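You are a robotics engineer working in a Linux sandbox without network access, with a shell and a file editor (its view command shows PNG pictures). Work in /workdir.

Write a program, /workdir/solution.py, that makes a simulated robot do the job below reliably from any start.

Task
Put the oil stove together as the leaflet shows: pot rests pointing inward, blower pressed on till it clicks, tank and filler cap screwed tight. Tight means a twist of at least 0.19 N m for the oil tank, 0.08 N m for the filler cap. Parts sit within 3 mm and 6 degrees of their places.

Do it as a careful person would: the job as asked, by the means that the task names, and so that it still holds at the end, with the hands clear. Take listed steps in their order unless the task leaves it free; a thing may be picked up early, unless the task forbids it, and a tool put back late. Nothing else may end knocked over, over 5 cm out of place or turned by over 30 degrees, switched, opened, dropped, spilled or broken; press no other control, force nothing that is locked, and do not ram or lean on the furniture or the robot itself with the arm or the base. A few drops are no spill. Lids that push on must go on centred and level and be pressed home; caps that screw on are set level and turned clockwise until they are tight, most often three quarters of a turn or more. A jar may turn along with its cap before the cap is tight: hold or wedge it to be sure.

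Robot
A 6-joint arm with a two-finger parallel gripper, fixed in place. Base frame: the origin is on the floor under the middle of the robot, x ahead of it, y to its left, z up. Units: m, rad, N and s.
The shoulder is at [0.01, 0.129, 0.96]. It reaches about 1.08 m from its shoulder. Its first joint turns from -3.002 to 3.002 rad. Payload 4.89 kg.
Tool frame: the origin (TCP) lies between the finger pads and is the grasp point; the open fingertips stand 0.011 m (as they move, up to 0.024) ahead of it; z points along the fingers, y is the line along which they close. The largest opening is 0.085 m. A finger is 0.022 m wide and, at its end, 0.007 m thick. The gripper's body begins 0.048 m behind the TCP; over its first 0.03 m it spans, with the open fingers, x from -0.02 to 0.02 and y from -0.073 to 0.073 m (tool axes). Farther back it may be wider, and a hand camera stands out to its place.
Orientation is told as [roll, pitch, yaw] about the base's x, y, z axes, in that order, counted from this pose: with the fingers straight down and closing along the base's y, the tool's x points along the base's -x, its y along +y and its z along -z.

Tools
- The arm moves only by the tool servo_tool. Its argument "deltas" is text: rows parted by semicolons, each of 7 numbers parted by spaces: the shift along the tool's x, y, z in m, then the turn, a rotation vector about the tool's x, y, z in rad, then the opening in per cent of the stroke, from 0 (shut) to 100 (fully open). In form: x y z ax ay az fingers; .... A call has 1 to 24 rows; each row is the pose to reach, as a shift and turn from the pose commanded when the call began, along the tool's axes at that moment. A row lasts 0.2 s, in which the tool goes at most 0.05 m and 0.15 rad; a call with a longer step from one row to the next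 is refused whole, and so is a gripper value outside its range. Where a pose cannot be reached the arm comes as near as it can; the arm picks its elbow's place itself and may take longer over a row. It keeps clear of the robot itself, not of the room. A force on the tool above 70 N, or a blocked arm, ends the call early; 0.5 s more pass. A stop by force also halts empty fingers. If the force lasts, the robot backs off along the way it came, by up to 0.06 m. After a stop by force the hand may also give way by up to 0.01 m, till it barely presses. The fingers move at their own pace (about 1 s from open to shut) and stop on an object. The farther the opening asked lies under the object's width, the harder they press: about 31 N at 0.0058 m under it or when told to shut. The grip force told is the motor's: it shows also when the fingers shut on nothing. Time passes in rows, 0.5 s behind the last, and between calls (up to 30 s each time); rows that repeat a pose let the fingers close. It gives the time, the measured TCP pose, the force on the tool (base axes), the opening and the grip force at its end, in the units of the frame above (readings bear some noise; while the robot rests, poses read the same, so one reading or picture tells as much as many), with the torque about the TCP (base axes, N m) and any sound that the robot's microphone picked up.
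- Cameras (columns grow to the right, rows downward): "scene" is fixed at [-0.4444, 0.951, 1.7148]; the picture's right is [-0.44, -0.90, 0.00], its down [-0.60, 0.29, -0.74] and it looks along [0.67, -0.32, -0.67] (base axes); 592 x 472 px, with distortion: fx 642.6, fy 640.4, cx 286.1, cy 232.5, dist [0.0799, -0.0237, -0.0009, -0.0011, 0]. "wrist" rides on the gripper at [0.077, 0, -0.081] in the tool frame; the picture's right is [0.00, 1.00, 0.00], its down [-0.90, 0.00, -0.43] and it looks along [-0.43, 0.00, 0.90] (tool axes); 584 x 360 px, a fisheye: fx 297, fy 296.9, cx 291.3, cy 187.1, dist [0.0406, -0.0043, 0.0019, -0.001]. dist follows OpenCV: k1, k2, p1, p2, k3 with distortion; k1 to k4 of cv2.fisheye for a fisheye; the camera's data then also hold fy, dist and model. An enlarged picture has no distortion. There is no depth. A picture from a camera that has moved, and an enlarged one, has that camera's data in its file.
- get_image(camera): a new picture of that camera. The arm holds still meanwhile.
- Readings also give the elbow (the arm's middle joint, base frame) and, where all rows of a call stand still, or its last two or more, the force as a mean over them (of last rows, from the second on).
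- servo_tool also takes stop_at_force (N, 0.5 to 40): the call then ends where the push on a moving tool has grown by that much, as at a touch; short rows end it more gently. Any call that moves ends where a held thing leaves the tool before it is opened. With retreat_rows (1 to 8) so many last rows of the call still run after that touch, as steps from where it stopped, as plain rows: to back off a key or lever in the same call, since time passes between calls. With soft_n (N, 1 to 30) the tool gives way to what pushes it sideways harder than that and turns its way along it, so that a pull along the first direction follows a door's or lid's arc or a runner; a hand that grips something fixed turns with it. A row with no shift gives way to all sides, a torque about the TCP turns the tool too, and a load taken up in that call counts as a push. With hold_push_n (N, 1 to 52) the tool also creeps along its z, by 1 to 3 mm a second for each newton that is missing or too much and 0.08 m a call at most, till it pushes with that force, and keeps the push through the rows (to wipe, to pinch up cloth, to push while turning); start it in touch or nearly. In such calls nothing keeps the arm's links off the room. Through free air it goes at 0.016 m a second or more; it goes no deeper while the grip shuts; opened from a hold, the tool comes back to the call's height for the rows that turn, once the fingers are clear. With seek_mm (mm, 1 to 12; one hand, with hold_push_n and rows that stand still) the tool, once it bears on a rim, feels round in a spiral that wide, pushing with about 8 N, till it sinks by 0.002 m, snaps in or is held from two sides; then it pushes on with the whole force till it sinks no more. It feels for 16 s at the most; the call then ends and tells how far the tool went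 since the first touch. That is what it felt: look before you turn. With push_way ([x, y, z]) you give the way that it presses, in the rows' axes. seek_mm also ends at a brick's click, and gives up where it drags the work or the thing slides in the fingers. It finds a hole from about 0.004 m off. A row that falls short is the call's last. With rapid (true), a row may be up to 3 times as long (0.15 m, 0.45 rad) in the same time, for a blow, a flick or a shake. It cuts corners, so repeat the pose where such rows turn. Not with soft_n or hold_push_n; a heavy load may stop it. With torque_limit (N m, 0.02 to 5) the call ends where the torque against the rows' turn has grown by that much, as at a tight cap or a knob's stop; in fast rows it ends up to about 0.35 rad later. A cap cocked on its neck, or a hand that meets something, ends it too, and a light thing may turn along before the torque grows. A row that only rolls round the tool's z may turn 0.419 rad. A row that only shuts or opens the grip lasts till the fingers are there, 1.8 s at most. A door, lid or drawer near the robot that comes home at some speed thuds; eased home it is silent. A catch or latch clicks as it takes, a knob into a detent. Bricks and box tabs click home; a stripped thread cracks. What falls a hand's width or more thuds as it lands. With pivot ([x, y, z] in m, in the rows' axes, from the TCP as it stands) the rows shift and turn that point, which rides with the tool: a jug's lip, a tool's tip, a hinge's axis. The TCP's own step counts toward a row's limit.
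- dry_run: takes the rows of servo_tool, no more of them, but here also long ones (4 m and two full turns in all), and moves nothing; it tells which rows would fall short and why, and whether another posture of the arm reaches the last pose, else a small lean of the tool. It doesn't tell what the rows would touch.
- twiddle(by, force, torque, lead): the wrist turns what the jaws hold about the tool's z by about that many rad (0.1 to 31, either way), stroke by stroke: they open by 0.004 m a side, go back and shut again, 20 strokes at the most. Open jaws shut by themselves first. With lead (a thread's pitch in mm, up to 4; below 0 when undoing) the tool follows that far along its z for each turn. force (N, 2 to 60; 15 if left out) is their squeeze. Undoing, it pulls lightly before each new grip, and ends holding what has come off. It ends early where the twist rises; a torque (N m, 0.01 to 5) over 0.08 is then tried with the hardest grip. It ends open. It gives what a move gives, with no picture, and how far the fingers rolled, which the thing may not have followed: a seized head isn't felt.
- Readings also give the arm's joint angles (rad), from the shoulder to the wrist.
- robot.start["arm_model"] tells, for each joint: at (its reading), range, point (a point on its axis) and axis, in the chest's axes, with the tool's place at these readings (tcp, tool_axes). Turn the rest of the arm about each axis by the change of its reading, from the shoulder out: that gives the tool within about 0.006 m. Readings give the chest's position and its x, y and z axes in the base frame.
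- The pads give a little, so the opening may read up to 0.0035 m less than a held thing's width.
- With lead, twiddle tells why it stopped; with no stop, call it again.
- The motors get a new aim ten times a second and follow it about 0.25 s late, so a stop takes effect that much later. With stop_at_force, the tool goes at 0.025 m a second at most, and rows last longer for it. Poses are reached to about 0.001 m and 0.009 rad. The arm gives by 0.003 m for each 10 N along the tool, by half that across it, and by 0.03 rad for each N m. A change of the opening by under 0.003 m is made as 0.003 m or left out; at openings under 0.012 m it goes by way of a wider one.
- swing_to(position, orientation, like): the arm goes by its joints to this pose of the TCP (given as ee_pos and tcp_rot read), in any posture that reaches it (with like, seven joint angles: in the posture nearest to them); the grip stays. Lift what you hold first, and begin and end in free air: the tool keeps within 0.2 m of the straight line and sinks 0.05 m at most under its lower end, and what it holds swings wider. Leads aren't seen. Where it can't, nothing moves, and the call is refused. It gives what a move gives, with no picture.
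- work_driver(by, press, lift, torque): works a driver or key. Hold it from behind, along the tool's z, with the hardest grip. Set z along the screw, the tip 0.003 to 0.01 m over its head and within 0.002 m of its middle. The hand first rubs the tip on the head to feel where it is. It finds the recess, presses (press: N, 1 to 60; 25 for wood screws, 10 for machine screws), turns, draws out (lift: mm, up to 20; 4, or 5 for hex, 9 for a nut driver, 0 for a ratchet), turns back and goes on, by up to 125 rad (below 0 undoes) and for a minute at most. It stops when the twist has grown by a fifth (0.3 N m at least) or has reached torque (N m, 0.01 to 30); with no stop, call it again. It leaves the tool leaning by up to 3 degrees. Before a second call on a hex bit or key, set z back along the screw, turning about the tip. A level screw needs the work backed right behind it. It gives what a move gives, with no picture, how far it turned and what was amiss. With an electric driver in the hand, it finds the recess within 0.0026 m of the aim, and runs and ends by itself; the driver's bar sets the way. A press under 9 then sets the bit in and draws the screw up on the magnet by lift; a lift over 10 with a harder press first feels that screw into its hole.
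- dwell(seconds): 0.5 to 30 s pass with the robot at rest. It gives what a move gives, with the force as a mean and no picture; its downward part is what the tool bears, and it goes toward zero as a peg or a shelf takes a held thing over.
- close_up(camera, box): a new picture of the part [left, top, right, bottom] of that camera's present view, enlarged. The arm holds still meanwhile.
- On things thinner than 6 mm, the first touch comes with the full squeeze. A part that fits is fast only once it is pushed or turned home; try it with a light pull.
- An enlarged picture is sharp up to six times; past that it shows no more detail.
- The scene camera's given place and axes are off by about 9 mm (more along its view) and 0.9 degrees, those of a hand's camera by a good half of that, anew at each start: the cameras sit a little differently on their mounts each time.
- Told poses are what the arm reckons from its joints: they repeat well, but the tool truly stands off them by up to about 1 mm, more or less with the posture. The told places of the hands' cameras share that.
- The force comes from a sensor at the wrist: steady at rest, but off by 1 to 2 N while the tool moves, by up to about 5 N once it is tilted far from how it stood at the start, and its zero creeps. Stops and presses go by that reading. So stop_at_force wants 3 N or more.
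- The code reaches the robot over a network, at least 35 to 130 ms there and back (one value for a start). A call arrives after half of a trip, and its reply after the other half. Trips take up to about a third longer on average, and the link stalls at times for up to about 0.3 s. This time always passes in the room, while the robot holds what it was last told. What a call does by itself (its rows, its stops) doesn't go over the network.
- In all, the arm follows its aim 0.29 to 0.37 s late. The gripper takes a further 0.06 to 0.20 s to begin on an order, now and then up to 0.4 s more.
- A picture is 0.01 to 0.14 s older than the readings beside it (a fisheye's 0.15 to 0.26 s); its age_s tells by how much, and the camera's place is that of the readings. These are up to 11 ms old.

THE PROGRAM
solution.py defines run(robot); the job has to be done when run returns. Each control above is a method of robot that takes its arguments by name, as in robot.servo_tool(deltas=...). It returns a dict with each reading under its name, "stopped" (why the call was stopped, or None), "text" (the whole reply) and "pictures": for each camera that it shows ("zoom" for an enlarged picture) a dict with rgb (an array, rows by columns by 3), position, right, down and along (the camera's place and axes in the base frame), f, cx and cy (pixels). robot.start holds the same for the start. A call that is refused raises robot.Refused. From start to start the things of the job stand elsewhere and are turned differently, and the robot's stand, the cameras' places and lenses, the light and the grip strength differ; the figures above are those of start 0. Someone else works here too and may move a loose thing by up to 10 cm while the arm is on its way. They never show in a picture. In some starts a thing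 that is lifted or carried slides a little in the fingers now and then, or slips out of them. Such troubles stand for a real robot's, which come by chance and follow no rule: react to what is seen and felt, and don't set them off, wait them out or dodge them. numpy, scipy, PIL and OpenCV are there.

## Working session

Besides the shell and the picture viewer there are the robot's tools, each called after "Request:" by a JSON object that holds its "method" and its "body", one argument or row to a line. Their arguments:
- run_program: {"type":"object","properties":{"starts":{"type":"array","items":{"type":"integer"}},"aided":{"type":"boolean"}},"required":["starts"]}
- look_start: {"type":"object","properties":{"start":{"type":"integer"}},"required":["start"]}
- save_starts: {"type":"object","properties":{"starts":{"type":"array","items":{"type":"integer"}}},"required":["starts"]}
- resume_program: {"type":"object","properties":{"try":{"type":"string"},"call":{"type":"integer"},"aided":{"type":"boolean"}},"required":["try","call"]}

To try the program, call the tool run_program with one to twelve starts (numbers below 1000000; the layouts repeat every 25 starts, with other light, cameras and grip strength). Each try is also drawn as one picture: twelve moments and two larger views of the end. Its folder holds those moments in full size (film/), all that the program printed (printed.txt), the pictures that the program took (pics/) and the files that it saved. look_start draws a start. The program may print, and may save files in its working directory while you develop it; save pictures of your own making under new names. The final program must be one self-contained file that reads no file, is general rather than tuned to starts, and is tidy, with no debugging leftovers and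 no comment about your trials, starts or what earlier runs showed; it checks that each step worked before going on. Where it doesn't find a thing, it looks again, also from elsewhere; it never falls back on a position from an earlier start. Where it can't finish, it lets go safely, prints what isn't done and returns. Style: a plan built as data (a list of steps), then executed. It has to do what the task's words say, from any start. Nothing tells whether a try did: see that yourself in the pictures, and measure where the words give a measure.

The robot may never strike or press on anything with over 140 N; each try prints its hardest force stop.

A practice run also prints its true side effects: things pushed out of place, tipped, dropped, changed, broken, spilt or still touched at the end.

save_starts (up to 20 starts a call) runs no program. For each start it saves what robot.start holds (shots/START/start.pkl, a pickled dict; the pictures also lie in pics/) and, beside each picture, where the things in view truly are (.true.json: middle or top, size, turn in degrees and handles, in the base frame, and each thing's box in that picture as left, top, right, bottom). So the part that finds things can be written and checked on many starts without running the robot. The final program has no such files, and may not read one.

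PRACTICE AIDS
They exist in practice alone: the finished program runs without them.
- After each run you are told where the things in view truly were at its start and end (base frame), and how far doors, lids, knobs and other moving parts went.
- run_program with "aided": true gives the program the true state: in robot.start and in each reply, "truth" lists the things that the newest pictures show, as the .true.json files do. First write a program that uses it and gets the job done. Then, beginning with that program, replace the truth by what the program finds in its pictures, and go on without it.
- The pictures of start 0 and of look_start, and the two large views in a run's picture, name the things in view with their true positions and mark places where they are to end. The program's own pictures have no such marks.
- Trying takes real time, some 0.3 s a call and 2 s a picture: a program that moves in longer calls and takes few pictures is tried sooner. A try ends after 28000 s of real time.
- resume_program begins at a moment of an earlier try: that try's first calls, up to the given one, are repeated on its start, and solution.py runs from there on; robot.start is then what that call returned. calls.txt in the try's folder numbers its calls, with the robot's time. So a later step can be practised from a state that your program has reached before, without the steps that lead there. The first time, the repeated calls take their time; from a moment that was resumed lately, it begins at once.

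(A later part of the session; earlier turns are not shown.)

```bash
cd /workdir && cat src/30_vision.py
```

```text
# -------------------------------------------------------------------------------------- vision

SURE = 0.55  # the share of a thing's contour that has to be seen before it is believed


def camera_pose(picture):
    pose = shift(*picture["position"])
    axes = np.c_[picture["right"], picture["down"], picture["along"]]
    pose[:3, :3] = Rotation.from_matrix(axes).as_matrix()
    return pose


class Mount:
    """How the hand's camera really sits, as a correction to the pose that the robot tells."""

    def __init__(self):
        self.correction = np.eye(4)


class View:
    """An enlarged, undistorted picture from the hand's camera."""

    def __init__(self, picture, mount, tool, opening):
        self.rgb, self.mount, self.tool = picture["rgb"], mount, tool
        self.told, self.focal = camera_pose(picture), picture["f"]
        self.middle = np.array([picture["cx"], picture["cy"]]) - 0.5
        self.fingers = hand_spheres(opening)[0]
        self.light = cv2.GaussianBlur((self.rgb.astype(np.float32) / 255) ** 2.2, (0, 0), 0.7)

    @property
    def pose(self):
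        return self.told @ self.mount.correction

    def project(self, points):
        local = apply(inv(self.pose), points)
        return self.focal * local[..., :2] / np.maximum(local[..., 2:], 1e-3) + self.middle

    def clear(self):
        """The pixels that the fingers leave free."""
        mask = np.ones(self.rgb.shape[:2], np.uint8)
        centres = apply(self.tool, self.fingers[:, :3])
        depths = apply(inv(self.pose), centres)[:, 2]
        for pixel, depth, radius in zip(self.project(centres), depths, self.fingers[:, 3]):
            if depth > 0.04:
                cv2.circle(mask, tuple(pixel.astype(int)), int(self.focal * (1.15 * radius + 4 * MM) / depth), 0, -1)
        return mask

    def frames(self, points):
        pixels = self.project(points)
        return ((pixels > 6) & (pixels < np.array(self.rgb.shape[1::-1]) - 7)).all(axis=1)

    def shows(self, points, blockers):
        """Which points are in the picture, and hidden neither by the fingers nor by a blocker."""
        shown, eye = self.frames(points), self.pose[:3, 3]
        lengths = norm(points - eye, axis=1, keepdims=True)
        spheres = apply(self.tool, self.fingers[:, :3]) - eye
        along = (points - eye) / lengths @ spheres.T
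        grazing = np.sum(spheres ** 2, axis=1) - along ** 2 < (self.fingers[:, 3] + 2 * MM) ** 2
        shown &= ~(grazing & (along < lengths + 8 * MM)).any(axis=1)
        for blocker in blockers:
            back = inv(blocker.pose)
            shown[shown] = ~blocker.shape.hides(apply(back, eye), apply(back, points[shown]))
        return shown

    def edges_across(self, pixels, normals, reach):
        """Strength (0 to 1) and exact offset of the edges met along each normal, pixel by pixel."""
        offsets = np.arange(-reach - 2, reach + 3)
        lines = pixels[:, None] + normals[:, None] * offsets[:, None]
        tangents = normals[:, None, ::-1] * [1, -1]
        strips = [cv2.remap(self.light, (lines + side * tangents).astype(np.float32), None, cv2.INTER_LINEAR,
                            borderMode=cv2.BORDER_REPLICATE) for side in (-2, 0, 2)]
        mean = sum(strips) / 3
        steps = mean[:, 2:] - mean[:, :-2]
        scale = 116 / (mean[:, 1:-1] + 0.002) ** 0.55
        across = norm(steps * scale, axis=2)[:, 1:-1]
        aslant = norm((strips[2] - strips[0])[:, 1:-1] * scale, axis=2)[:, 1:-1]
        slope = norm(steps, axis=2)
        before, here, after = slope[:, :-2], slope[:, 1:-1], slope[:, 2:]
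        contrast = np.maximum(across - 0.7 * aslant - 2.5, 0)
        strength = ((here >= before) & (here > after)) * contrast / (contrast + 7)
        nudge = np.clip(0.5 * (before - after) / np.minimum(before - 2 * here + after, -1e-9), -0.5, 0.5)
        return strength, offsets[2:-2] + nudge


class Tracing:
    """A thing's visible contour in one view, and how it would move with the thing or the camera."""

    def __init__(self, thing, view, others, budget):
        shape = thing.shape
        chosen = shape.contours(apply(inv(thing.pose), view.pose[:3, 3]))
        chosen = chosen[view.frames(apply(thing.pose, shape.edge_points[chosen]))]
        chosen = chosen[::len(chosen) // (2 * budget) + 1]
        chosen = chosen[view.shows(apply(thing.pose, shape.edge_points[chosen]), [thing, *others])]
        self.thing, self.view = thing, view
        self.points, self.ways = shape.edge_points[chosen], shape.edge_ways[chosen]

    def update(self, frame):
        """Projects the contour; the rates are pixels along the normal per unit of each freedom."""
        view, pose = self.view, self.thing.pose
        points = apply(pose, self.points)
        self.pixels = view.project(points)
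        tangents = view.project(apply(pose, self.points + 0.01 * self.ways)) - self.pixels
        self.normals = tangents[:, ::-1] * [1, -1] / (norm(tangents, axis=1, keepdims=True) + 1e-12)
        local = apply(inv(view.pose), points)
        pull = np.c_[view.focal * self.normals, -np.sum(self.normals * (self.pixels - view.middle), axis=1)]
        pull /= local[:, 2:]
        self.camera_rates = -np.c_[pull, np.cross(local, pull)]
        pull = pull @ view.pose[:3, :3].T @ frame[:3, :3]
        self.rates = np.c_[pull, np.cross(apply(inv(frame), points), pull)]
        self.per_mm = view.focal * MM / np.median(local[:, 2])

    def match(self, window):
        """Offset to the likeliest edge within about the window (pixels), and its weight."""
        strength, offsets = self.view.edges_across(self.pixels, self.normals, int(2 * window) + 1)
        rows, best = np.arange(len(offsets)), np.argmax(strength * np.exp(-0.5 * (offsets / window) ** 2), axis=1)
        return offsets[rows, best], strength[rows, best]


def best_guess(tracings, spread):
    """Searches the whole spread for the shift and turn that puts the contours on edges."""
    rates = np.vstack([tracing.rates for tracing in tracings]) * spread
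    scatter = np.sqrt(np.mean(np.sum(rates ** 2, axis=1)))
    reach = int(np.clip(3 * scatter, 4, 110))
    strength = np.vstack([t.view.edges_across(t.pixels, t.normals, reach)[0] for t in tracings])
    pick = slice(None, None, len(rates) // 450 + 1)
    rates, strength = rates[pick], np.pad(strength[pick], ((0, 0), (1, 1)))
    rows, dice = np.arange(len(rates)), np.random.default_rng(0)
    leaders = np.zeros((1, 6))
    for width in (1.0, 0.4, 0.18, 0.08):
        blur = max(0.8, 0.15 * scatter * width)
        soft = cv2.GaussianBlur(maximum_filter(strength, (1, 2 * int(blur) + 1)), (2 * int(3 * blur) + 1, 1), blur)
        guesses = np.vstack([leaders, leaders[dice.integers(len(leaders), size=2500)]
                             + 1.2 * width * dice.normal(size=(2500, 6))])
        columns = np.clip(np.rint(guesses @ rates.T).astype(int) + reach + 1, 0, 2 * reach + 2)
        merit = soft[rows, columns].mean(axis=1) - 0.002 * np.sum(guesses ** 2, axis=1)
        leaders = guesses[np.argsort(-merit)[:int(40 * width) + 2]]
    return leaders[0] * spread


def fit(thing, views, others, spread, frame=None, camera_spread=None):
    """Moves a thing onto its edges in the views; returns the share of its contour that was found.

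    The spread is how far it may be off along and about the frame's axes (by default the room's
    axes, at its middle).  With a camera spread, the camera's mount is corrected as well.
    """
    frame = shift(*thing.centre) if frame is None else frame
    spread = np.r_[spread, np.full(6, 1e-9) if camera_spread is None else camera_spread]
    total, budget = np.zeros(12), 500 // min(len(views), 4)

    def trace():
        tracings = [Tracing(thing, view, others, budget) for view in views]
        return [tracing for tracing in tracings if len(tracing.points) >= 12]

    def move(step):
        thing.pose = frame @ shift(*step[:3]) @ turn(*step[3:6]) @ inv(frame) @ thing.pose
        views[0].mount.correction = views[0].mount.correction @ shift(*step[6:9]) @ turn(*step[9:])
        total[:] += step

    tracings = trace()
    if not tracings:
        return 0.0
    for tracing in tracings:
        tracing.update(frame)
    move(np.r_[best_guess(tracings, spread[:6]), np.zeros(6)])
    tracings = trace()
    if not tracings:
        return 0.0
    for width in (2, 1.5, 1, 0.7, 0.5, 0.4) if camera_spread is None else (5, 5, 4, 3, 3, 2, 2, 1.5, 1, 1, 0.7, 0.7):
        rates, offsets, weights, windows = [], [], [], []
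        for tracing in tracings:
            tracing.update(frame)
            window = max(width * tracing.per_mm, 1 + width / 2)
            offset, strength = tracing.match(window)
            rates.append(np.c_[tracing.rates, tracing.camera_rates] * spread)
            offsets.append(offset)
            weights.append(strength * 30 / max(len(offset), 60) / max(0.1 * tracing.per_mm, 0.3) ** 2)
            windows.append(np.full(len(offset), window))
        rates, offsets, weights, windows = map(np.concatenate, (rates, offsets, weights, windows))
        step = np.zeros(12)
        for _ in range(5):
            robust = rates.T * weights / (1 + (2 * (offsets - rates @ step) / windows) ** 2) ** 2
            step = np.linalg.solve(robust @ rates + np.eye(12), robust @ offsets - total / spread)
        move(step * spread)
    found = (weights > 0) * np.minimum(1, 2 * np.concatenate([t.match(2.0)[1] for t in tracings]))
    return float(np.sum(found * (abs(offsets - rates @ step) < 1.2 * windows)) / max(len(found), 120))


def tints(view):
    """Redness, blueness and brightness of each pixel, on a log scale."""
    logs = np.log(cv2.GaussianBlur(view.rgb.astype(np.float32), (0, 0), 1) + 8)
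    return np.dstack([logs[..., 0] - logs[..., 1], logs[..., 2] - logs[..., 1], logs[..., 1]])


def bench_hue(views):
    """Redness and blueness of the bench top, which is the yellowest large area in the views."""
    pixels = np.vstack([tints(view)[::4, ::4].reshape(-1, 3) for view in views])
    pixels = pixels[pixels[:, 2] > 4.5]
    return np.median(pixels[abs(pixels[:, 1] - np.percentile(pixels[:, 1], 18)) < 0.025, :2], axis=0)


def paint_maps(view, hue):
    """For each paint, how much each pixel looks like it; colours count relative to the bench's."""
    red, blue, bright = np.moveaxis(tints(view) - np.float32([*hue, 0]), 2, 0)
    alike = (abs(red) < 0.03) & (abs(blue) < 0.035) & (bright > 4.3)
    bright = bright - (np.median(bright[alike]) if alike.mean() > 0.03 else 5.2)

    def above(value, level, softness):
        return np.clip(0.5 + (value - level) / softness, 0, 1)

    bench = above(red, -0.027, 0.025) * above(-red, -0.11, 0.05) * above(-abs(blue + 0.015), -0.055, 0.02)
    bench = cv2.morphologyEx(bench * above(bright, -0.5, 0.25), cv2.MORPH_OPEN, np.ones((7, 7), np.uint8))
    neutral = above(-red, -0.06, 0.05) * above(red, -0.2, 0.1) * above(-abs(blue - 0.07), -0.2, 0.1) * (1 - bench)
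    paper = neutral * above(bright, -0.2, 0.3)
    return {"bench": bench, "grey": neutral - 0.6 * paper, "paper": paper,
            "red": above(red, 0.38, 0.1) * above(blue, -0.25, 0.1),
            "blue": above(blue, 0.33, 0.1), "brass": above(-blue, 0.3, 0.2) * above(-red, -0.4, 0.1),
            "wood": above(-abs(red - 0.2), -0.12, 0.05) * above(-abs(blue), -0.2, 0.1)}


class Carving:
    """The room just over the bench as cells, carved away wherever a view sees bench behind them."""

    CELL, LAYER, LAYERS = 4 * MM, 8 * MM, 14

    def __init__(self, views, hue, bench_z):
        stations = np.array([view.tool[:2, 3] for view in views])
        self.low, self.bench_z = stations.min(axis=0) - 0.4, bench_z
        size = tuple(np.ceil((np.ptp(stations, axis=0) + 0.8) / self.CELL).astype(int))
        cells = (self.LAYERS, size[1], size[0])
        sums, barest = {}, np.zeros(cells, np.float32)
        for view in views:
            clear = view.clear()
            maps = {name: np.float32(value * clear) for name, value in {"seen": 1, **paint_maps(view, hue)}.items()}
            lens = np.array([[view.focal, 0, view.middle[0]], [0, view.focal, view.middle[1]], [0, 0, 1]])
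            for layer in range(self.LAYERS):
                plane = inv(view.pose) @ shift(*self.low, bench_z + (layer + 0.5) * self.LAYER)
                plane = plane[:3, [0, 1, 3]] * [self.CELL, self.CELL, 1]
                ahead = np.add.outer(plane[2, 1] * np.arange(size[1]), plane[2, 0] * np.arange(size[0])) > -plane[2, 2]
                for name, image in maps.items():
                    spread = ahead * cv2.warpPerspective(image, lens @ plane, size,
                                                         flags=cv2.INTER_LINEAR | cv2.WARP_INVERSE_MAP)
                    if name not in sums:
                        sums[name] = np.zeros(cells, np.float32)
                    sums[name][layer] += spread
                    if name == "bench":
                        barest[layer] = np.maximum(barest[layer], spread)
        seen = np.maximum(sums.pop("seen"), 1.5)
        _, patches, sizes, _ = cv2.connectedComponentsWithStats(np.uint8(barest[0] > 0.5))
        bare = np.uint8(patches == np.argmax(np.r_[0, sizes[1:, cv2.CC_STAT_AREA]]))
        self.top = cv2.fillConvexPoly(bare, cv2.convexHull(cv2.findNonZero(bare)), 1)
        solid = 1 - 0.4 * barest - 0.6 * np.minimum(2 * sums.pop("bench") / seen, barest)
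        self.filled = {name: self.top * solid * np.sqrt(total / seen) for name, total in sums.items()}

    def inner_places(self):
        """Places on the bench that are well inside its edges."""
        rows, columns = np.nonzero(cv2.erode(self.top, np.ones((31, 31), np.uint8))[::5, ::5])
        return self.low + 5 * self.CELL * np.c_[columns, rows]

    def mean(self, volumes, points):
        """For each place on the bench, the mean of the volumes at these offsets from it."""
        height, width = self.top.shape
        total = np.zeros((height, width), np.float32)
        for volume, (x, y, z) in zip(volumes, points):
            layer, row, column = max(int(z / self.LAYER), 0), round(y / self.CELL), round(x / self.CELL)
            total[max(-row, 0):height - max(row, 0), max(-column, 0):width - max(column, 0)] += volume[
                layer, max(row, 0):height + min(row, 0), max(column, 0):width + min(column, 0)]
        return total / len(points)

    def explain(self, thing):
        """Takes a known thing out, so that nothing else is found in its place."""
        mask = np.zeros(self.top.shape, np.uint8)
        for solid in thing.shape.solids:
            corners = (apply(thing.pose, solid.reshape(-1, 3))[:, :2] - self.low) / self.CELL
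            cv2.fillConvexPoly(mask, cv2.convexHull(np.rint(corners).astype(np.int32)), 1)
        top = int((apply(thing.pose, thing.shape.corners)[:, 2].max() - self.bench_z) / self.LAYER) + 1
        for filled in self.filled.values():
            filled[:top, mask > 0] = 0

    def candidates(self, name, resting, count):
        """The likeliest poses of a thing that rests so, each with its merit."""
        shape, rest, dice = SHAPES[name], stance(name, resting), np.random.default_rng(0)
        skin = apply(rest, shape.skin)
        usable = np.flatnonzero((shape.paints != "") & (skin[:, 2] < self.LAYERS * self.LAYER))
        inner = dice.choice(usable, 110)
        ring = skin[dice.choice(usable, 3000)] + np.c_[dice.normal(0, 0.012, (3000, 2)), np.zeros(3000)]
        solids = [cv2.convexHull(apply(rest, s.reshape(-1, 3))[:, :2].astype(np.float32)) for s in shape.solids]
        outside = np.array([min(-cv2.pointPolygonTest(s, tuple(p[:2]), True) for s in solids) for p in ring])
        ring = ring[(outside > 6 * MM) & (outside < 16 * MM)][:70]
        inner = inner[np.argsort(skin[inner, 2])]
        volumes = [self.filled[paint] for paint in shape.paints[inner]]
        best, best_yaw = np.full(self.top.shape, -9, np.float32), np.zeros(self.top.shape)
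        for yaw in headings(name, resting, 72 if name in FIXTURES else 24):
            points = apply(turn(z=yaw), skin[inner])
            lower, upper = self.mean(volumes[:40], points[:40]), self.mean(volumes[40:], points[40:])
            around = self.mean([volumes[len(volumes) // 2]] * len(ring), apply(turn(z=yaw), ring))
            merit = np.sqrt(abs(lower * upper)) - 0.9 * around
            best_yaw[merit > best] = yaw
            best = np.maximum(best, merit)
        rows, columns = np.nonzero((best == maximum_filter(best, 7)) & (best > 0.08))
        found = []
        for row, column in sorted(zip(rows, columns), key=lambda cell: -best[cell])[:count]:
            place = shift(*self.low + self.CELL * np.array([column, row]), self.bench_z)
            found.append((float(best[row, column]), place @ turn(z=best_yaw[row, column]) @ rest))
        return found


def on_bench(reach, name=None, height=0.7 * MM):
    """The spread of a thing that rests on the bench within about this reach of where it is thought."""
    return np.array([reach, reach, height, 1e-3, 1e-3, min(0.15, 0.6 * reach / SHAPES[name].radius)])


def overlap(first, second):
    """Whether two things would run into each other."""
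    if norm(first.centre - second.centre) > first.shape.radius + second.shape.radius:
        return False
    distances = cKDTree(apply(first.pose, first.shape.skin)).query(apply(second.pose, second.shape.skin))[0]
    return np.mean(distances < 2.5 * MM) > 0.06


def best_views(thing, views, count=6):
    """The views that show a thing largest and nearest to their middle."""
    def rank(view):
        depth = apply(inv(view.pose), thing.centre)[2]
        return abs(depth) * (1 + (norm(view.project(thing.centre) - np.array(view.rgb.shape[:2]) / 2) / 260) ** 4)

    return sorted(views, key=rank)[:count]


def in_sight(thing, views, others):
    """The views that show at least half of a thing's contour."""
    def share(view):
        chosen = thing.shape.contours(apply(inv(thing.pose), view.pose[:3, 3]))
        points = apply(thing.pose, thing.shape.edge_points[chosen[::len(chosen) // 100 + 1]])
        return view.shows(points, [thing, *others]).sum() / max(np.sum(~thing.shape.hides(
            apply(inv(thing.pose), view.pose[:3, 3]), apply(inv(thing.pose), points))), 1)

    return [view for view in best_views(thing, views) if share(view) > 0.5]


def support_of(thing, views, others):
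    """How well the views bear out that a thing is about where it is thought to be."""
    return fit(Thing(thing.name, thing.pose), views, others, on_bench(2 * MM, thing.name, 1 * MM))


def lookalikes(thing, fin_ways=12):
    """The poses that a thing on the bench is easily taken to have: turned about the bulk of it."""
    pivot = shift(*apply(thing.pose, thing.shape.hub))
    count = fin_ways if thing.name == "pot rest" and lean(thing.pose) < 0.1 else 2
    return [pivot @ turn(z=yaw) @ inv(pivot) @ thing.pose for yaw in headings(thing.name, thing.pose, count)]


def settle(thing, views, others, least, height=1 * MM):
    """Fits a roughly placed thing on the bench, giving up early if it is far from the least support."""
    for reach in 5 * MM, 2 * MM:
        support = fit(thing, views, others, on_bench(reach, thing.name, height))
        if support < 0.7 * least:
            break
    return support


def search(name, count, carving, views, known, least=SURE, height=1 * MM):
    """Finds up to so many things of one kind that the known things do not account for."""
    rated = []
    for resting in RESTING[name]:
        tries = 4 if resting is not UPRIGHT else count + 3 if name == "pot rest" else 10 + 10 * is_round(name)
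        for merit, place in carving.candidates(name, resting, tries):
            for pose in lookalikes(Thing(name, place)):
                thing = Thing(name, pose)
                support = settle(thing, best_views(thing, views), known, least, height)
                rated.append((support + 0.5 * merit, support, thing))
    chosen = []
    for rating, support, thing in sorted(rated, key=lambda entry: -entry[0]):
        if len(chosen) < count and support > least and not any(overlap(other, thing) for other in known + chosen):
            chosen.append(thing)
            carving.explain(thing)
    return chosen
```

```bash
cd /workdir && cat src/40_arm.py src/50_bench.py src/60_grasps.py src/70_plan.py
```

```text
# ----------------------------------------------------------------------------------------- arm

STROKE = 0.085
ARM_GIVE = 0.3 * MM  # for each newton


def fingertip(opening):
    """How far the fingertips stand ahead of the TCP."""
    return -0.033 + np.sqrt(0.057 ** 2 - (opening / 2 - 0.0057) ** 2)


class Kinematics:
    """Closed-form kinematics of the arm in its elbow-up posture, for stacks of poses."""

    def __init__(self, start):
        model = start["arm_model"]
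        joints = [0, 1, 3, 4, 5, 6]
        points = np.array(model["point"])[joints]
        self.origin = points[0] + start["chest position"]
        self.range = np.array(model["range"])[joints] + [0.08, -0.08]
        self.range[4:] = (0.4, 2.48), (-2.85, 2.85)  # bent farther, the open fingers would meet the wrist
        across = np.array(model["axis"][1])
        offsets = np.diff(points, axis=0)
        aside = offsets @ across
        self.upper, self.fore = norm(offsets - np.outer(aside, across), axis=1)[1:3]
        self.forearm_aside, self.wrist_aside = aside[:3].sum(), aside[:4].sum()
        self.wrist = norm(offsets[4, :2])
        self.hand = norm(points[5] - model["tcp"]) + abs(offsets[4, 2])

    @staticmethod
    def wrist_axes(yaw, pitch, roll):
        return Rotation.from_euler("ZYX", np.c_[yaw, pitch, roll]).as_matrix()

    def solve(self, poses):
        """Joint angles for these poses, and which of the poses are within reach."""
        poses = np.reshape(poses, (-1, 4, 4))
        along = poses[:, :3, 2]
        centre = poses[:, :3, 3] - self.hand * along - self.origin
        out = np.sqrt(np.maximum(norm(centre[:, :2], axis=1) ** 2 - self.wrist_aside ** 2, 1e-6))
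        yaw = np.arctan2(centre[:, 1], centre[:, 0]) - np.arctan2(self.wrist_aside, out)
        ahead = along[:, 0] * np.cos(yaw) + along[:, 1] * np.sin(yaw)
        aside = along[:, 1] * np.cos(yaw) - along[:, 0] * np.sin(yaw)
        pitch, roll = np.arctan2(-ahead, -along[:, 2]), np.arcsin(np.clip(aside, -1, 1))
        x, z = out - self.wrist * np.cos(pitch), centre[:, 2] + self.wrist * np.sin(pitch)
        cosine = (x * x + z * z - self.upper ** 2 - self.fore ** 2) / (2 * self.upper * self.fore)
        elbow = np.arccos(np.clip(cosine, -1, 1))
        shoulder = np.arctan2(x, z) - np.arctan2(self.fore * np.sin(elbow),
                                                 self.upper + self.fore * np.cos(elbow))
        rest = self.wrist_axes(yaw, pitch, roll).transpose(0, 2, 1) @ (poses @ FINGERS_DOWN)[:, :3, :3]
        angles = np.c_[yaw, shoulder, elbow, shoulder + elbow - pitch, np.pi / 2 - roll,
                       -np.arctan2(rest[:, 1, 0], rest[:, 0, 0])]
        within = ((angles > self.range[:, 0]) & (angles < self.range[:, 1])).all(axis=1)
        off_body = (x > 0.22) & (norm(poses[:, :2, 3] - self.origin[:2], axis=1) > 0.28)
        return angles, within & off_body

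    def within_reach(self, pose):
        """The pose, drawn towards the shoulder as far as the arm needs it."""
        poses = np.tile(pose, (60, 1, 1))
        inward = self.origin[:2] - pose[:2, 3]
        poses[:, :2, 3] += np.outer(np.arange(60) * 5 * MM, inward / norm(inward))
        return poses[np.argmax(self.solve(poses)[1])]

    def facing(self, point):
        """The frame at a point whose x axis leads away from the robot."""
        x, y = point[:2] - self.origin[:2]
        return shift(*point) @ turn(z=np.arctan2(y, x))

    def links(self, angles):
        """Places of the elbow and the three wrist joints, and the poses of the tool."""
        yaw, shoulder, elbow, wrist, roll, spin = angles.T
        pitch, zero = shoulder + elbow - wrist, 0 * yaw
        first = np.c_[self.upper * np.sin(shoulder), zero + self.forearm_aside, self.upper * np.cos(shoulder)]
        second = first + self.fore * np.c_[np.sin(shoulder + elbow), zero, np.cos(shoulder + elbow)]
        third = second + [0, self.wrist_aside - self.forearm_aside, 0]
        fourth = third + self.wrist * np.c_[np.cos(pitch), zero, -np.sin(pitch)]
        places = np.stack([first, second, third, fourth], axis=1)
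        places = places @ self.wrist_axes(yaw, zero, zero).transpose(0, 2, 1) + self.origin
        poses = np.tile(np.eye(4), (len(angles), 1, 1))
        poses[:, :3, :3] = (self.wrist_axes(yaw, pitch, np.pi / 2 - roll) @ self.wrist_axes(-spin, zero, zero)
                            @ FINGERS_DOWN[:3, :3])
        poses[:, :3, 3] = places[:, 3] + self.hand * poses[:, :3, 2]
        return places, poses

    def sweep(self, start, end):
        """Poses on the way from start to end along which all joints turn evenly."""
        first, last = self.solve([start, end])[0]
        poses = self.links(np.linspace(first, last, 241))[1]
        steps = inv(poses[:-1]) @ poses[1:]
        effort = np.maximum(norm(steps[:, :3, 3], axis=1) / 0.04, norm(rotation_vector(steps), axis=1) / 0.12)
        effort = np.r_[0, np.cumsum(effort)]
        marks = np.linspace(0, effort[-1], int(effort[-1]) + 2)[1:-1]
        return [*poses[np.searchsorted(effort, marks)], end]


class Arm:
    """Moves the tool and keeps the newest readings."""

    def __init__(self, robot):
        self.robot = robot
        self.kinematics = Kinematics(robot.start)
        self.grip, self.heard = STROKE, ""
        self.note(robot.start)

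    def note(self, reply):
        self.pose = shift(*reply["ee_pos"])
        self.pose[:3, :3] = Rotation.from_euler("xyz", reply["tcp_rot"]).as_matrix()
        self.pose = self.pose @ FINGERS_DOWN
        self.opening = reply["opening"]
        self.force = np.array(reply.get("mean force", reply["ft_force"]), float)
        self.torque = np.array(reply["wrist_torque"], float)
        self.text = reply["text"]
        self.heard += "".join(row for row in reply["text"].splitlines() if row.startswith("heard"))
        return reply["stopped"] or ("out of reach" if "out of reach" in reply["text"] else None)

    def follow(self, poses, **options):
        """Takes the tool through these poses; returns why it stopped early, or None."""
        origin, percent = self.pose, float(np.clip(100 * self.grip / STROKE, 0, 100))
        for first in range(0, len(poses), 24):
            batch = poses[first:first + 24]
            steps = inv(origin) @ np.array(batch)
            rows = np.c_[steps[:, :3, 3], rotation_vector(steps), np.full(len(steps), percent)]
            deltas = "; ".join(" ".join(f"{value:.5f}" for value in row) for row in rows)
            stopped = self.note(self.robot.servo_tool(deltas=deltas, **options))
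            if stopped:
                return stopped
            origin = batch[-1]
        return None

        self.grip = opening
        self.follow([self.pose])

    def rest(self, seconds=0.5):
        self.note(self.robot.dwell(seconds=seconds))



# ------------------------------------------------------------------------------- keeping clear

BENCH_HEIGHT = 0.74
WALL_BEHIND_LEAFLET = 0.22
AMPLE_ROOM = 25 * MM


def spheres_at(poses, spheres):
    centres = spheres[:, :3] @ poses[:, :3, :3].transpose(0, 2, 1) + poses[:, None, :3, 3]
    return np.dstack([centres, np.broadcast_to(spheres[:, 3], centres.shape[:2])])


class Bench:
    """What stands on the bench, and how near the robot would come to it."""

    def __init__(self, kinematics, z=BENCH_HEIGHT, things=()):
        self.kinematics, self.z, self.things = kinematics, z, list(things)
        self.inner = np.zeros((0, 2))  # places well inside the bench's edges

    def named(self, name):
        return [thing for thing in self.things if thing.name == name]

    def besides(self, *things):
        return [thing for thing in self.things if thing not in things]

    def move_stove(self, carrier, pose):
        """Gives a carrier a new pose; if it is the base, all that is on the stove goes with it."""
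        motion = pose @ inv(carrier.pose)
        for thing in self.things:
            if thing is carrier or (carrier.name == "base" and thing.step):
                thing.pose = motion @ thing.pose

    def room(self, spheres, things):
        """For each row of spheres, the least room that the bench top and the things leave it."""
        centres, radii = spheres[..., :3].reshape(-1, 3), spheres[..., 3].ravel()
        room = centres[:, 2] - self.z + 1 * MM
        for thing in things:
            local = apply(inv(thing.pose), centres)
            room = np.minimum(room, thing.shape.distances(local, radii + AMPLE_ROOM))
            if thing.name == "leaflet":
                room = np.minimum(room, WALL_BEHIND_LEAFLET - local[:, 0])
        return np.minimum((room - radii).reshape(spheres.shape[:2]).min(axis=1), AMPLE_ROOM)

    def free_spots(self, part):
        """Places to set a part down, well apart from each other; roomy, handy and near ones first."""
        spots = np.c_[self.inner, np.full(len(self.inner), self.z)]
        room = np.full(len(spots), 0.13)
        for thing, height in itertools.product(self.besides(part), (0.02, 0.08)):
            room = np.minimum(room, thing.shape.distances(apply(inv(thing.pose), spots + [0, 0, height]), 0.13))
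        reach = norm(spots[:, :2] - self.kinematics.origin[:2], axis=1)
        costs = norm(spots - part.centre, axis=1) - 4 * room + 5 * np.maximum(abs(reach - 0.62) - 0.13, 0)
        chosen = []
        for spot in spots[[index for index in np.argsort(costs) if room[index] > 0.065]]:
            if all(norm(spot - other) > 0.09 for other in chosen):
                chosen.append(spot)
        return [shift(*spot) for spot in chosen]

    def robot_spheres(self, poses, opening):
        """Hand and arm as spheres for each of the tool's poses, with a margin behind the fingers."""
        poses = np.reshape(poses, (-1, 4, 4))
        fingers, body = hand_spheres(opening)
        joints = self.kinematics.links(self.kinematics.solve(poses)[0])[0]
        mix = np.array([[4, 0, 0, 0], [3, 1, 0, 0], [2, 2, 0, 0], [1, 3, 0, 0], [0, 4, 0, 0],
                        [0, 2, 2, 0], [0, 0, 4.5, -0.5], [0, 0, 2, 2], [0, 0, 0, 4]]) / 4
        radii = np.array([85, 60, 60, 60, 70, 52, 58, 52, 68]) * MM
        links = np.dstack([mix @ joints, np.tile(radii, (len(poses), 1))])
        return np.hstack([spheres_at(poses, np.vstack([fingers, body + [0, 0, 0, 5 * MM]])), links])

    def route(self, start, end, opening, held=None):
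        """The lowest way between two poses of the tool that keeps clear of everything."""
        kinematics, options = self.kinematics, []
        for top in max(start[2, 3], end[2, 3]) + np.array([0, 0.03, 0.06, 0.1, 0.14, 0.19, 0.25]):
            corners = [kinematics.within_reach(shift(z=top - pose[2, 3]) @ pose) for pose in (start, end)]
            way = [start]
            for corner in (*corners, end):
                if max(gap(way[-1], corner)) > 1 * MM or corner is end:
                    way += [*kinematics.sweep(way[-1], corner), corner]
            poses = np.array(resample(way, 0.015, 0.06))
            spheres = self.robot_spheres(poses, opening)
            if held:
                spheres = np.hstack([spheres, spheres_at(poses @ inv(start) @ held.pose, held.shape.spheres)])
            room = self.room(spheres, self.besides(held))
            off_ends = [norm(spheres[..., :3] - spheres[i, :, :3], axis=2).min(axis=1) for i in (0, -1)]
            wanted = np.minimum(room[0] + 0.15 * off_ends[0], room[-1] + 0.15 * off_ends[1])
            spare = np.min(room - np.minimum(wanted - 2 * MM, 20 * MM))
            if spare >= 0:
                return way[1:]
            if room.min() > min(3 * MM, room[0] - 0.5 * MM):
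                options.append((spare, way[1:]))
        if not options:
            raise Setback("there is no clear way for the arm")
        return max(options, key=lambda option: option[0])[1]


# -------------------------------------------------------------------------------------- grasps

CAMERA = np.array([0.077, 0, -0.081])
SPINS = 24
STEEPEST = 62 * DEG
LIFT = 25 * MM
HOVER = 6 * MM


@dataclass(eq=False)
class Grip:
    """One way to hold a part: the tool's pose in the part's frame, and the width between the pads."""
    tool: np.ndarray
    width: float
    cost: float
    back: float   # how far the fingers draw back to be clear of the part
    blind: bool   # the camera looks along the part, and sees neither its lean nor what is under it

    @property
    def opening(self):
        return min(STROKE, self.width + (0.022 if self.width < 0.01 else 0.016))


def grips(name, width, holds, places=(np.eye(4),), cost=0.0):
    """Grips at these (height on the part, depth between the pads), at all leans about the closing line."""
    found, shape, width = [], SHAPES[name], width * MM
    for (order, (height, bite)), place, degrees in itertools.product(enumerate(holds), places, range(-180, 180, 10)):
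        tool = (place @ shift(z=height * MM) @ turn(y=degrees * DEG) @ FINGERS_DOWN
                @ shift(z=bite * MM - fingertip(width)))
        back = fingertip(width) - apply(inv(tool), shape.corners)[:, 2].min() + 15 * MM
        sight = apply(tool, CAMERA) - [0, 0, shape.centre[2]]
        blind = abs(sight[2]) > np.cos(22 * DEG) * norm(sight)
        grip = Grip(tool, width, cost + 0.08 * order + 0.3 * blind, np.clip(back, 0.04, 0.09), blind)
        poses = np.array([tool @ shift(z=-part * grip.back) for part in np.linspace(0, 1, 6)])
        spheres = spheres_at(poses, np.vstack(hand_spheres(grip.opening))).reshape(-1, 4)
        if np.min(shape.distances(spheres[:, :3], spheres[:, 3] + 0.01) - spheres[:, 3]) > 3 * MM:
            found.append(grip)
    return found


BOTH_WAYS = (np.eye(4), turn(z=np.pi))
GRIPS = {
    "riser": grips("riser", 30, [(55, 15), (48, 10), (35, 6), (15, 8)]),
    "head": grips("head", 39.8, [(18.3, 12), (18.3, 8), (18.3, 4)]),
    "sleeve": grips("sleeve", 2.4, [(94, 12), (96, 7), (14, 8)], [way @ shift(y=43.5 * MM) for way in BOTH_WAYS]),
    "pot rest": (grips("pot rest", 24.8, [(85, 15), (85, 8), (62, 6)], BOTH_WAYS)
                 + grips("pot rest", 24.8, [(52, 12), (54, 4)], [turn(z=90 * DEG) @ way for way in BOTH_WAYS], 0.4)
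                 + grips("pot rest", 5.8, [(100, 12), (100, 6)], [shift(38 * MM) @ way for way in BOTH_WAYS], 0.8)),
    "blower": grips("blower", 54, [(58, 18), (52, 16), (52, 8), (72, 7), (40, 7)]),
    "tank": grips("tank", 56, [(56, 18), (46, 16), (46, 8), (64, 7), (28, 7), (12, 6)]),
    "cap": grips("cap", 33.8, [(8, 5), (9, 4), (10, 3.5), (7.5, 8), (3, 3)]),
}


def spun(name, pose):
    """All the poses in which a part would look the same as in this one."""
    count = SPINS if is_round(name) else 1
    return np.array([pose @ turn(z=2 * np.pi * i / count) for i in range(count)])


@dataclass
class Move:
    """Taking a part, as it lies in the source pose, with this grip and leaving it in the goal pose."""
    cost: float
    grip: Grip
    source: np.ndarray
    goal: np.ndarray
    final: bool          # the goal is its seat
    stroke: float = 0.0  # how far the grip can turn it there


class Planner:
    """Chooses grips and resting places that the arm can reach without touching anything."""

    def __init__(self, bench):
        self.bench, self.kinematics = bench, bench.kinematics

    def costs(self, part, grip, poses, lift):
        """How awkward it is to take or leave the part in each of these poses; infinite if impossible."""
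        tools = poses @ grip.tool
        tilts = np.arccos(np.clip(-tools[:, 2, 2], -1, 1))
        costs, usable = np.full(len(tools), np.inf), np.flatnonzero(tilts < STEEPEST)
        if not len(usable):
            return costs
        tools = tools[usable]
        farther = tools.copy()
        farther[:, :2, 3] *= 1.005
        stages = np.array([tools, tools @ shift(z=-grip.back / 3), tools @ shift(z=-grip.back),
                           shift(z=lift) @ tools, farther])
        angles, within = self.kinematics.solve(stages)
        angles = angles.reshape(5, -1, 6)
        within = within.reshape(5, -1).all(axis=0) & (np.ptp(angles, axis=0).max(axis=1) < 1)
        if within.any():
            spheres = [self.bench.robot_spheres(stages[stage, within], opening) for stage, opening in (
                (0, grip.opening), (1, grip.opening), (2, grip.opening), (0, grip.width), (3, grip.width))]
            room = self.bench.room(np.hstack(spheres), self.bench.besides(part))
            cost = tilts[usable[within]] + 0.05 * abs(angles[0, within, 5]) + 0.6 * np.exp(-abs(room) / (4 * MM))
            costs[usable[within]] = np.where(room > 2 * MM, cost, np.inf)
        return costs

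    def takes(self, part, pose):
        """For each grip that can take the part from this pose: its cost, and the pose as it meets it."""
        poses, found = spun(part.name, pose), {}
        for grip in GRIPS[part.name]:
            costs = self.costs(part, grip, poses, LIFT) + grip.cost
            if np.isfinite(costs.min()):
                found[grip] = costs.min(), poses[np.argmin(costs)]
        return found

    def best_move(self, part, takes, goals, lift, final):
        moves = []
        for grip, (cost, source) in takes.items():
            costs = self.costs(part, grip, goals, lift)
            if np.isfinite(costs.min()):
                moves.append(Move(cost + (1 + final) * costs.min(), grip, source, goals[np.argmin(costs)], final))
        return min(moves, key=lambda move: move.cost, default=None)

    def stroke(self, part, grip, seat, lift):
        """The longest clockwise turn that a grip can give a part on its seat: first pose, angle, cost."""
        poses = spun(part.name, seat)[::-1]
        costs = self.costs(part, grip, poses, lift)
        runs = [np.argmin(np.r_[np.roll(np.isfinite(costs), -first), False]) for first in range(SPINS)]
        first, count = np.argmax(runs), max(runs)
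        if count < 4:
            return seat, 0.0, np.inf
        return poses[first], (count - 1) * 2 * np.pi / SPINS, np.roll(costs, -first)[:count].mean() + 3 / count

    def seating(self, part, takes, seats, step):
        """The best move that brings the part straight to one of its seats, if there is one."""
        lift = step.entry + HOVER
        takes = {grip: take for grip, take in takes.items() if not grip.blind}
        if not step.twist:
            return self.best_move(part, takes, np.vstack([spun(part.name, seat) for seat in seats]), lift, True)
        moves = []
        for grip, (cost, source) in takes.items():
            if -grip.tool[2, 2] > np.cos(35 * DEG):
                goal, angle, turning = self.stroke(part, grip, seats[0], lift)
                if angle:
                    moves.append(Move(cost + 2 * turning, grip, source, goal, True, angle))
        return min(moves, key=lambda move: move.cost, default=None)

    def resting_places(self, part, upright):
        """Sets of poses in which to set a part down: upright, or lying with its top rather towards the robot."""
        spots = self.bench.free_spots(part)
        if upright:
            for spot in spots[:4]:
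                yield np.vstack([spun(part.name, spot @ turn(z=yaw) @ stance(part.name, UPRIGHT))
                                 for yaw in headings(part.name, UPRIGHT, 12)])
            return
        lying = [resting for resting in RESTING[part.name] if abs(resting[2, 2]) < 0.9][:2]
        for spot, degrees, resting in itertools.product(spots[:3], (180, 125, -125, 80, -80), lying):
            yaw = degrees * DEG - np.arctan2(resting[1, 2], resting[0, 2])
            yield spun(part.name, self.kinematics.facing(spot[:3, 3]) @ turn(z=yaw) @ stance(part.name, resting))

    def next_move(self, part, seats, step, pose=None, rests=(0, 1, 2)):
        """The first move of the shortest way to a seat, with one of these numbers of rests on the bench."""
        takes = self.takes(part, part.pose if pose is None else pose)
        for count in rests if takes else ():
            if count == 0 and (move := self.seating(part, takes, seats, step)):
                return move
            for goals in self.resting_places(part, count == 1) if count else ():
                move = self.best_move(part, takes, goals, LIFT, False)
                if move and self.next_move(part, seats, step, move.goal, (0,) if count == 1 else (1,)):
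                    return move
        return None


# ---------------------------------------------------------------------------------------- plan

@dataclass(eq=False)
class Step:
    title: str
    part: str
    onto: str           # the thing that carries the part
    seats: list         # the poses in which the part may end, in that thing's frame
    entry: float        # how far above its seat the part first meets it
    press: float = 0.0  # the push that clicks it home
    twist: float = 0.0  # the twist that counts as tight


THREAD = 4.5 * MM  # how far above its seat a threaded part bears before it is turned
SOCKETS = [turn(z=quarter * 90 * DEG) @ shift(-84 * MM, 0, 54.7 * MM) for quarter in range(4)]

PLAN = [
    Step("air riser onto the peg", "riser", "base", [shift(z=30 * MM)], 20 * MM),
    Step("burner head into the riser", "head", "riser", [shift(z=56.3 * MM)], 13.7 * MM),
    Step("flame sleeve into the bowl", "sleeve", "base", [shift(z=30 * MM)], 40 * MM),
    *[Step(f"pot rest {number} into a socket, fin inward", "pot rest", "base", SOCKETS, 30.3 * MM)
      for number in (1, 2, 3, 4)],
    Step("blower pressed onto the spigot", "blower", "base", [shift(-165 * MM, 0, 29 * MM)], 21 * MM, press=35),
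    Step("oil tank screwed onto the valve", "tank", "base", [shift(165 * MM, 0, 93 * MM)], 8 * MM, twist=0.19),
    Step("filler cap screwed onto the tank", "cap", "tank", [shift(z=83.5 * MM)], 10 * MM, twist=0.08),
]


def stove_before(step, base):
    """The things that make up the stove when a step comes, and a seat for that step's part."""
    stove = [base]
    for earlier in PLAN[:PLAN.index(step) + 1]:
        carrier = next(thing for thing in stove if thing.name == earlier.onto)
        number = sum(thing.name == earlier.part for thing in stove)
        stove.append(Thing(earlier.part, carrier.pose @ earlier.seats[number]))
    return stove[:-1], stove[-1].pose
```

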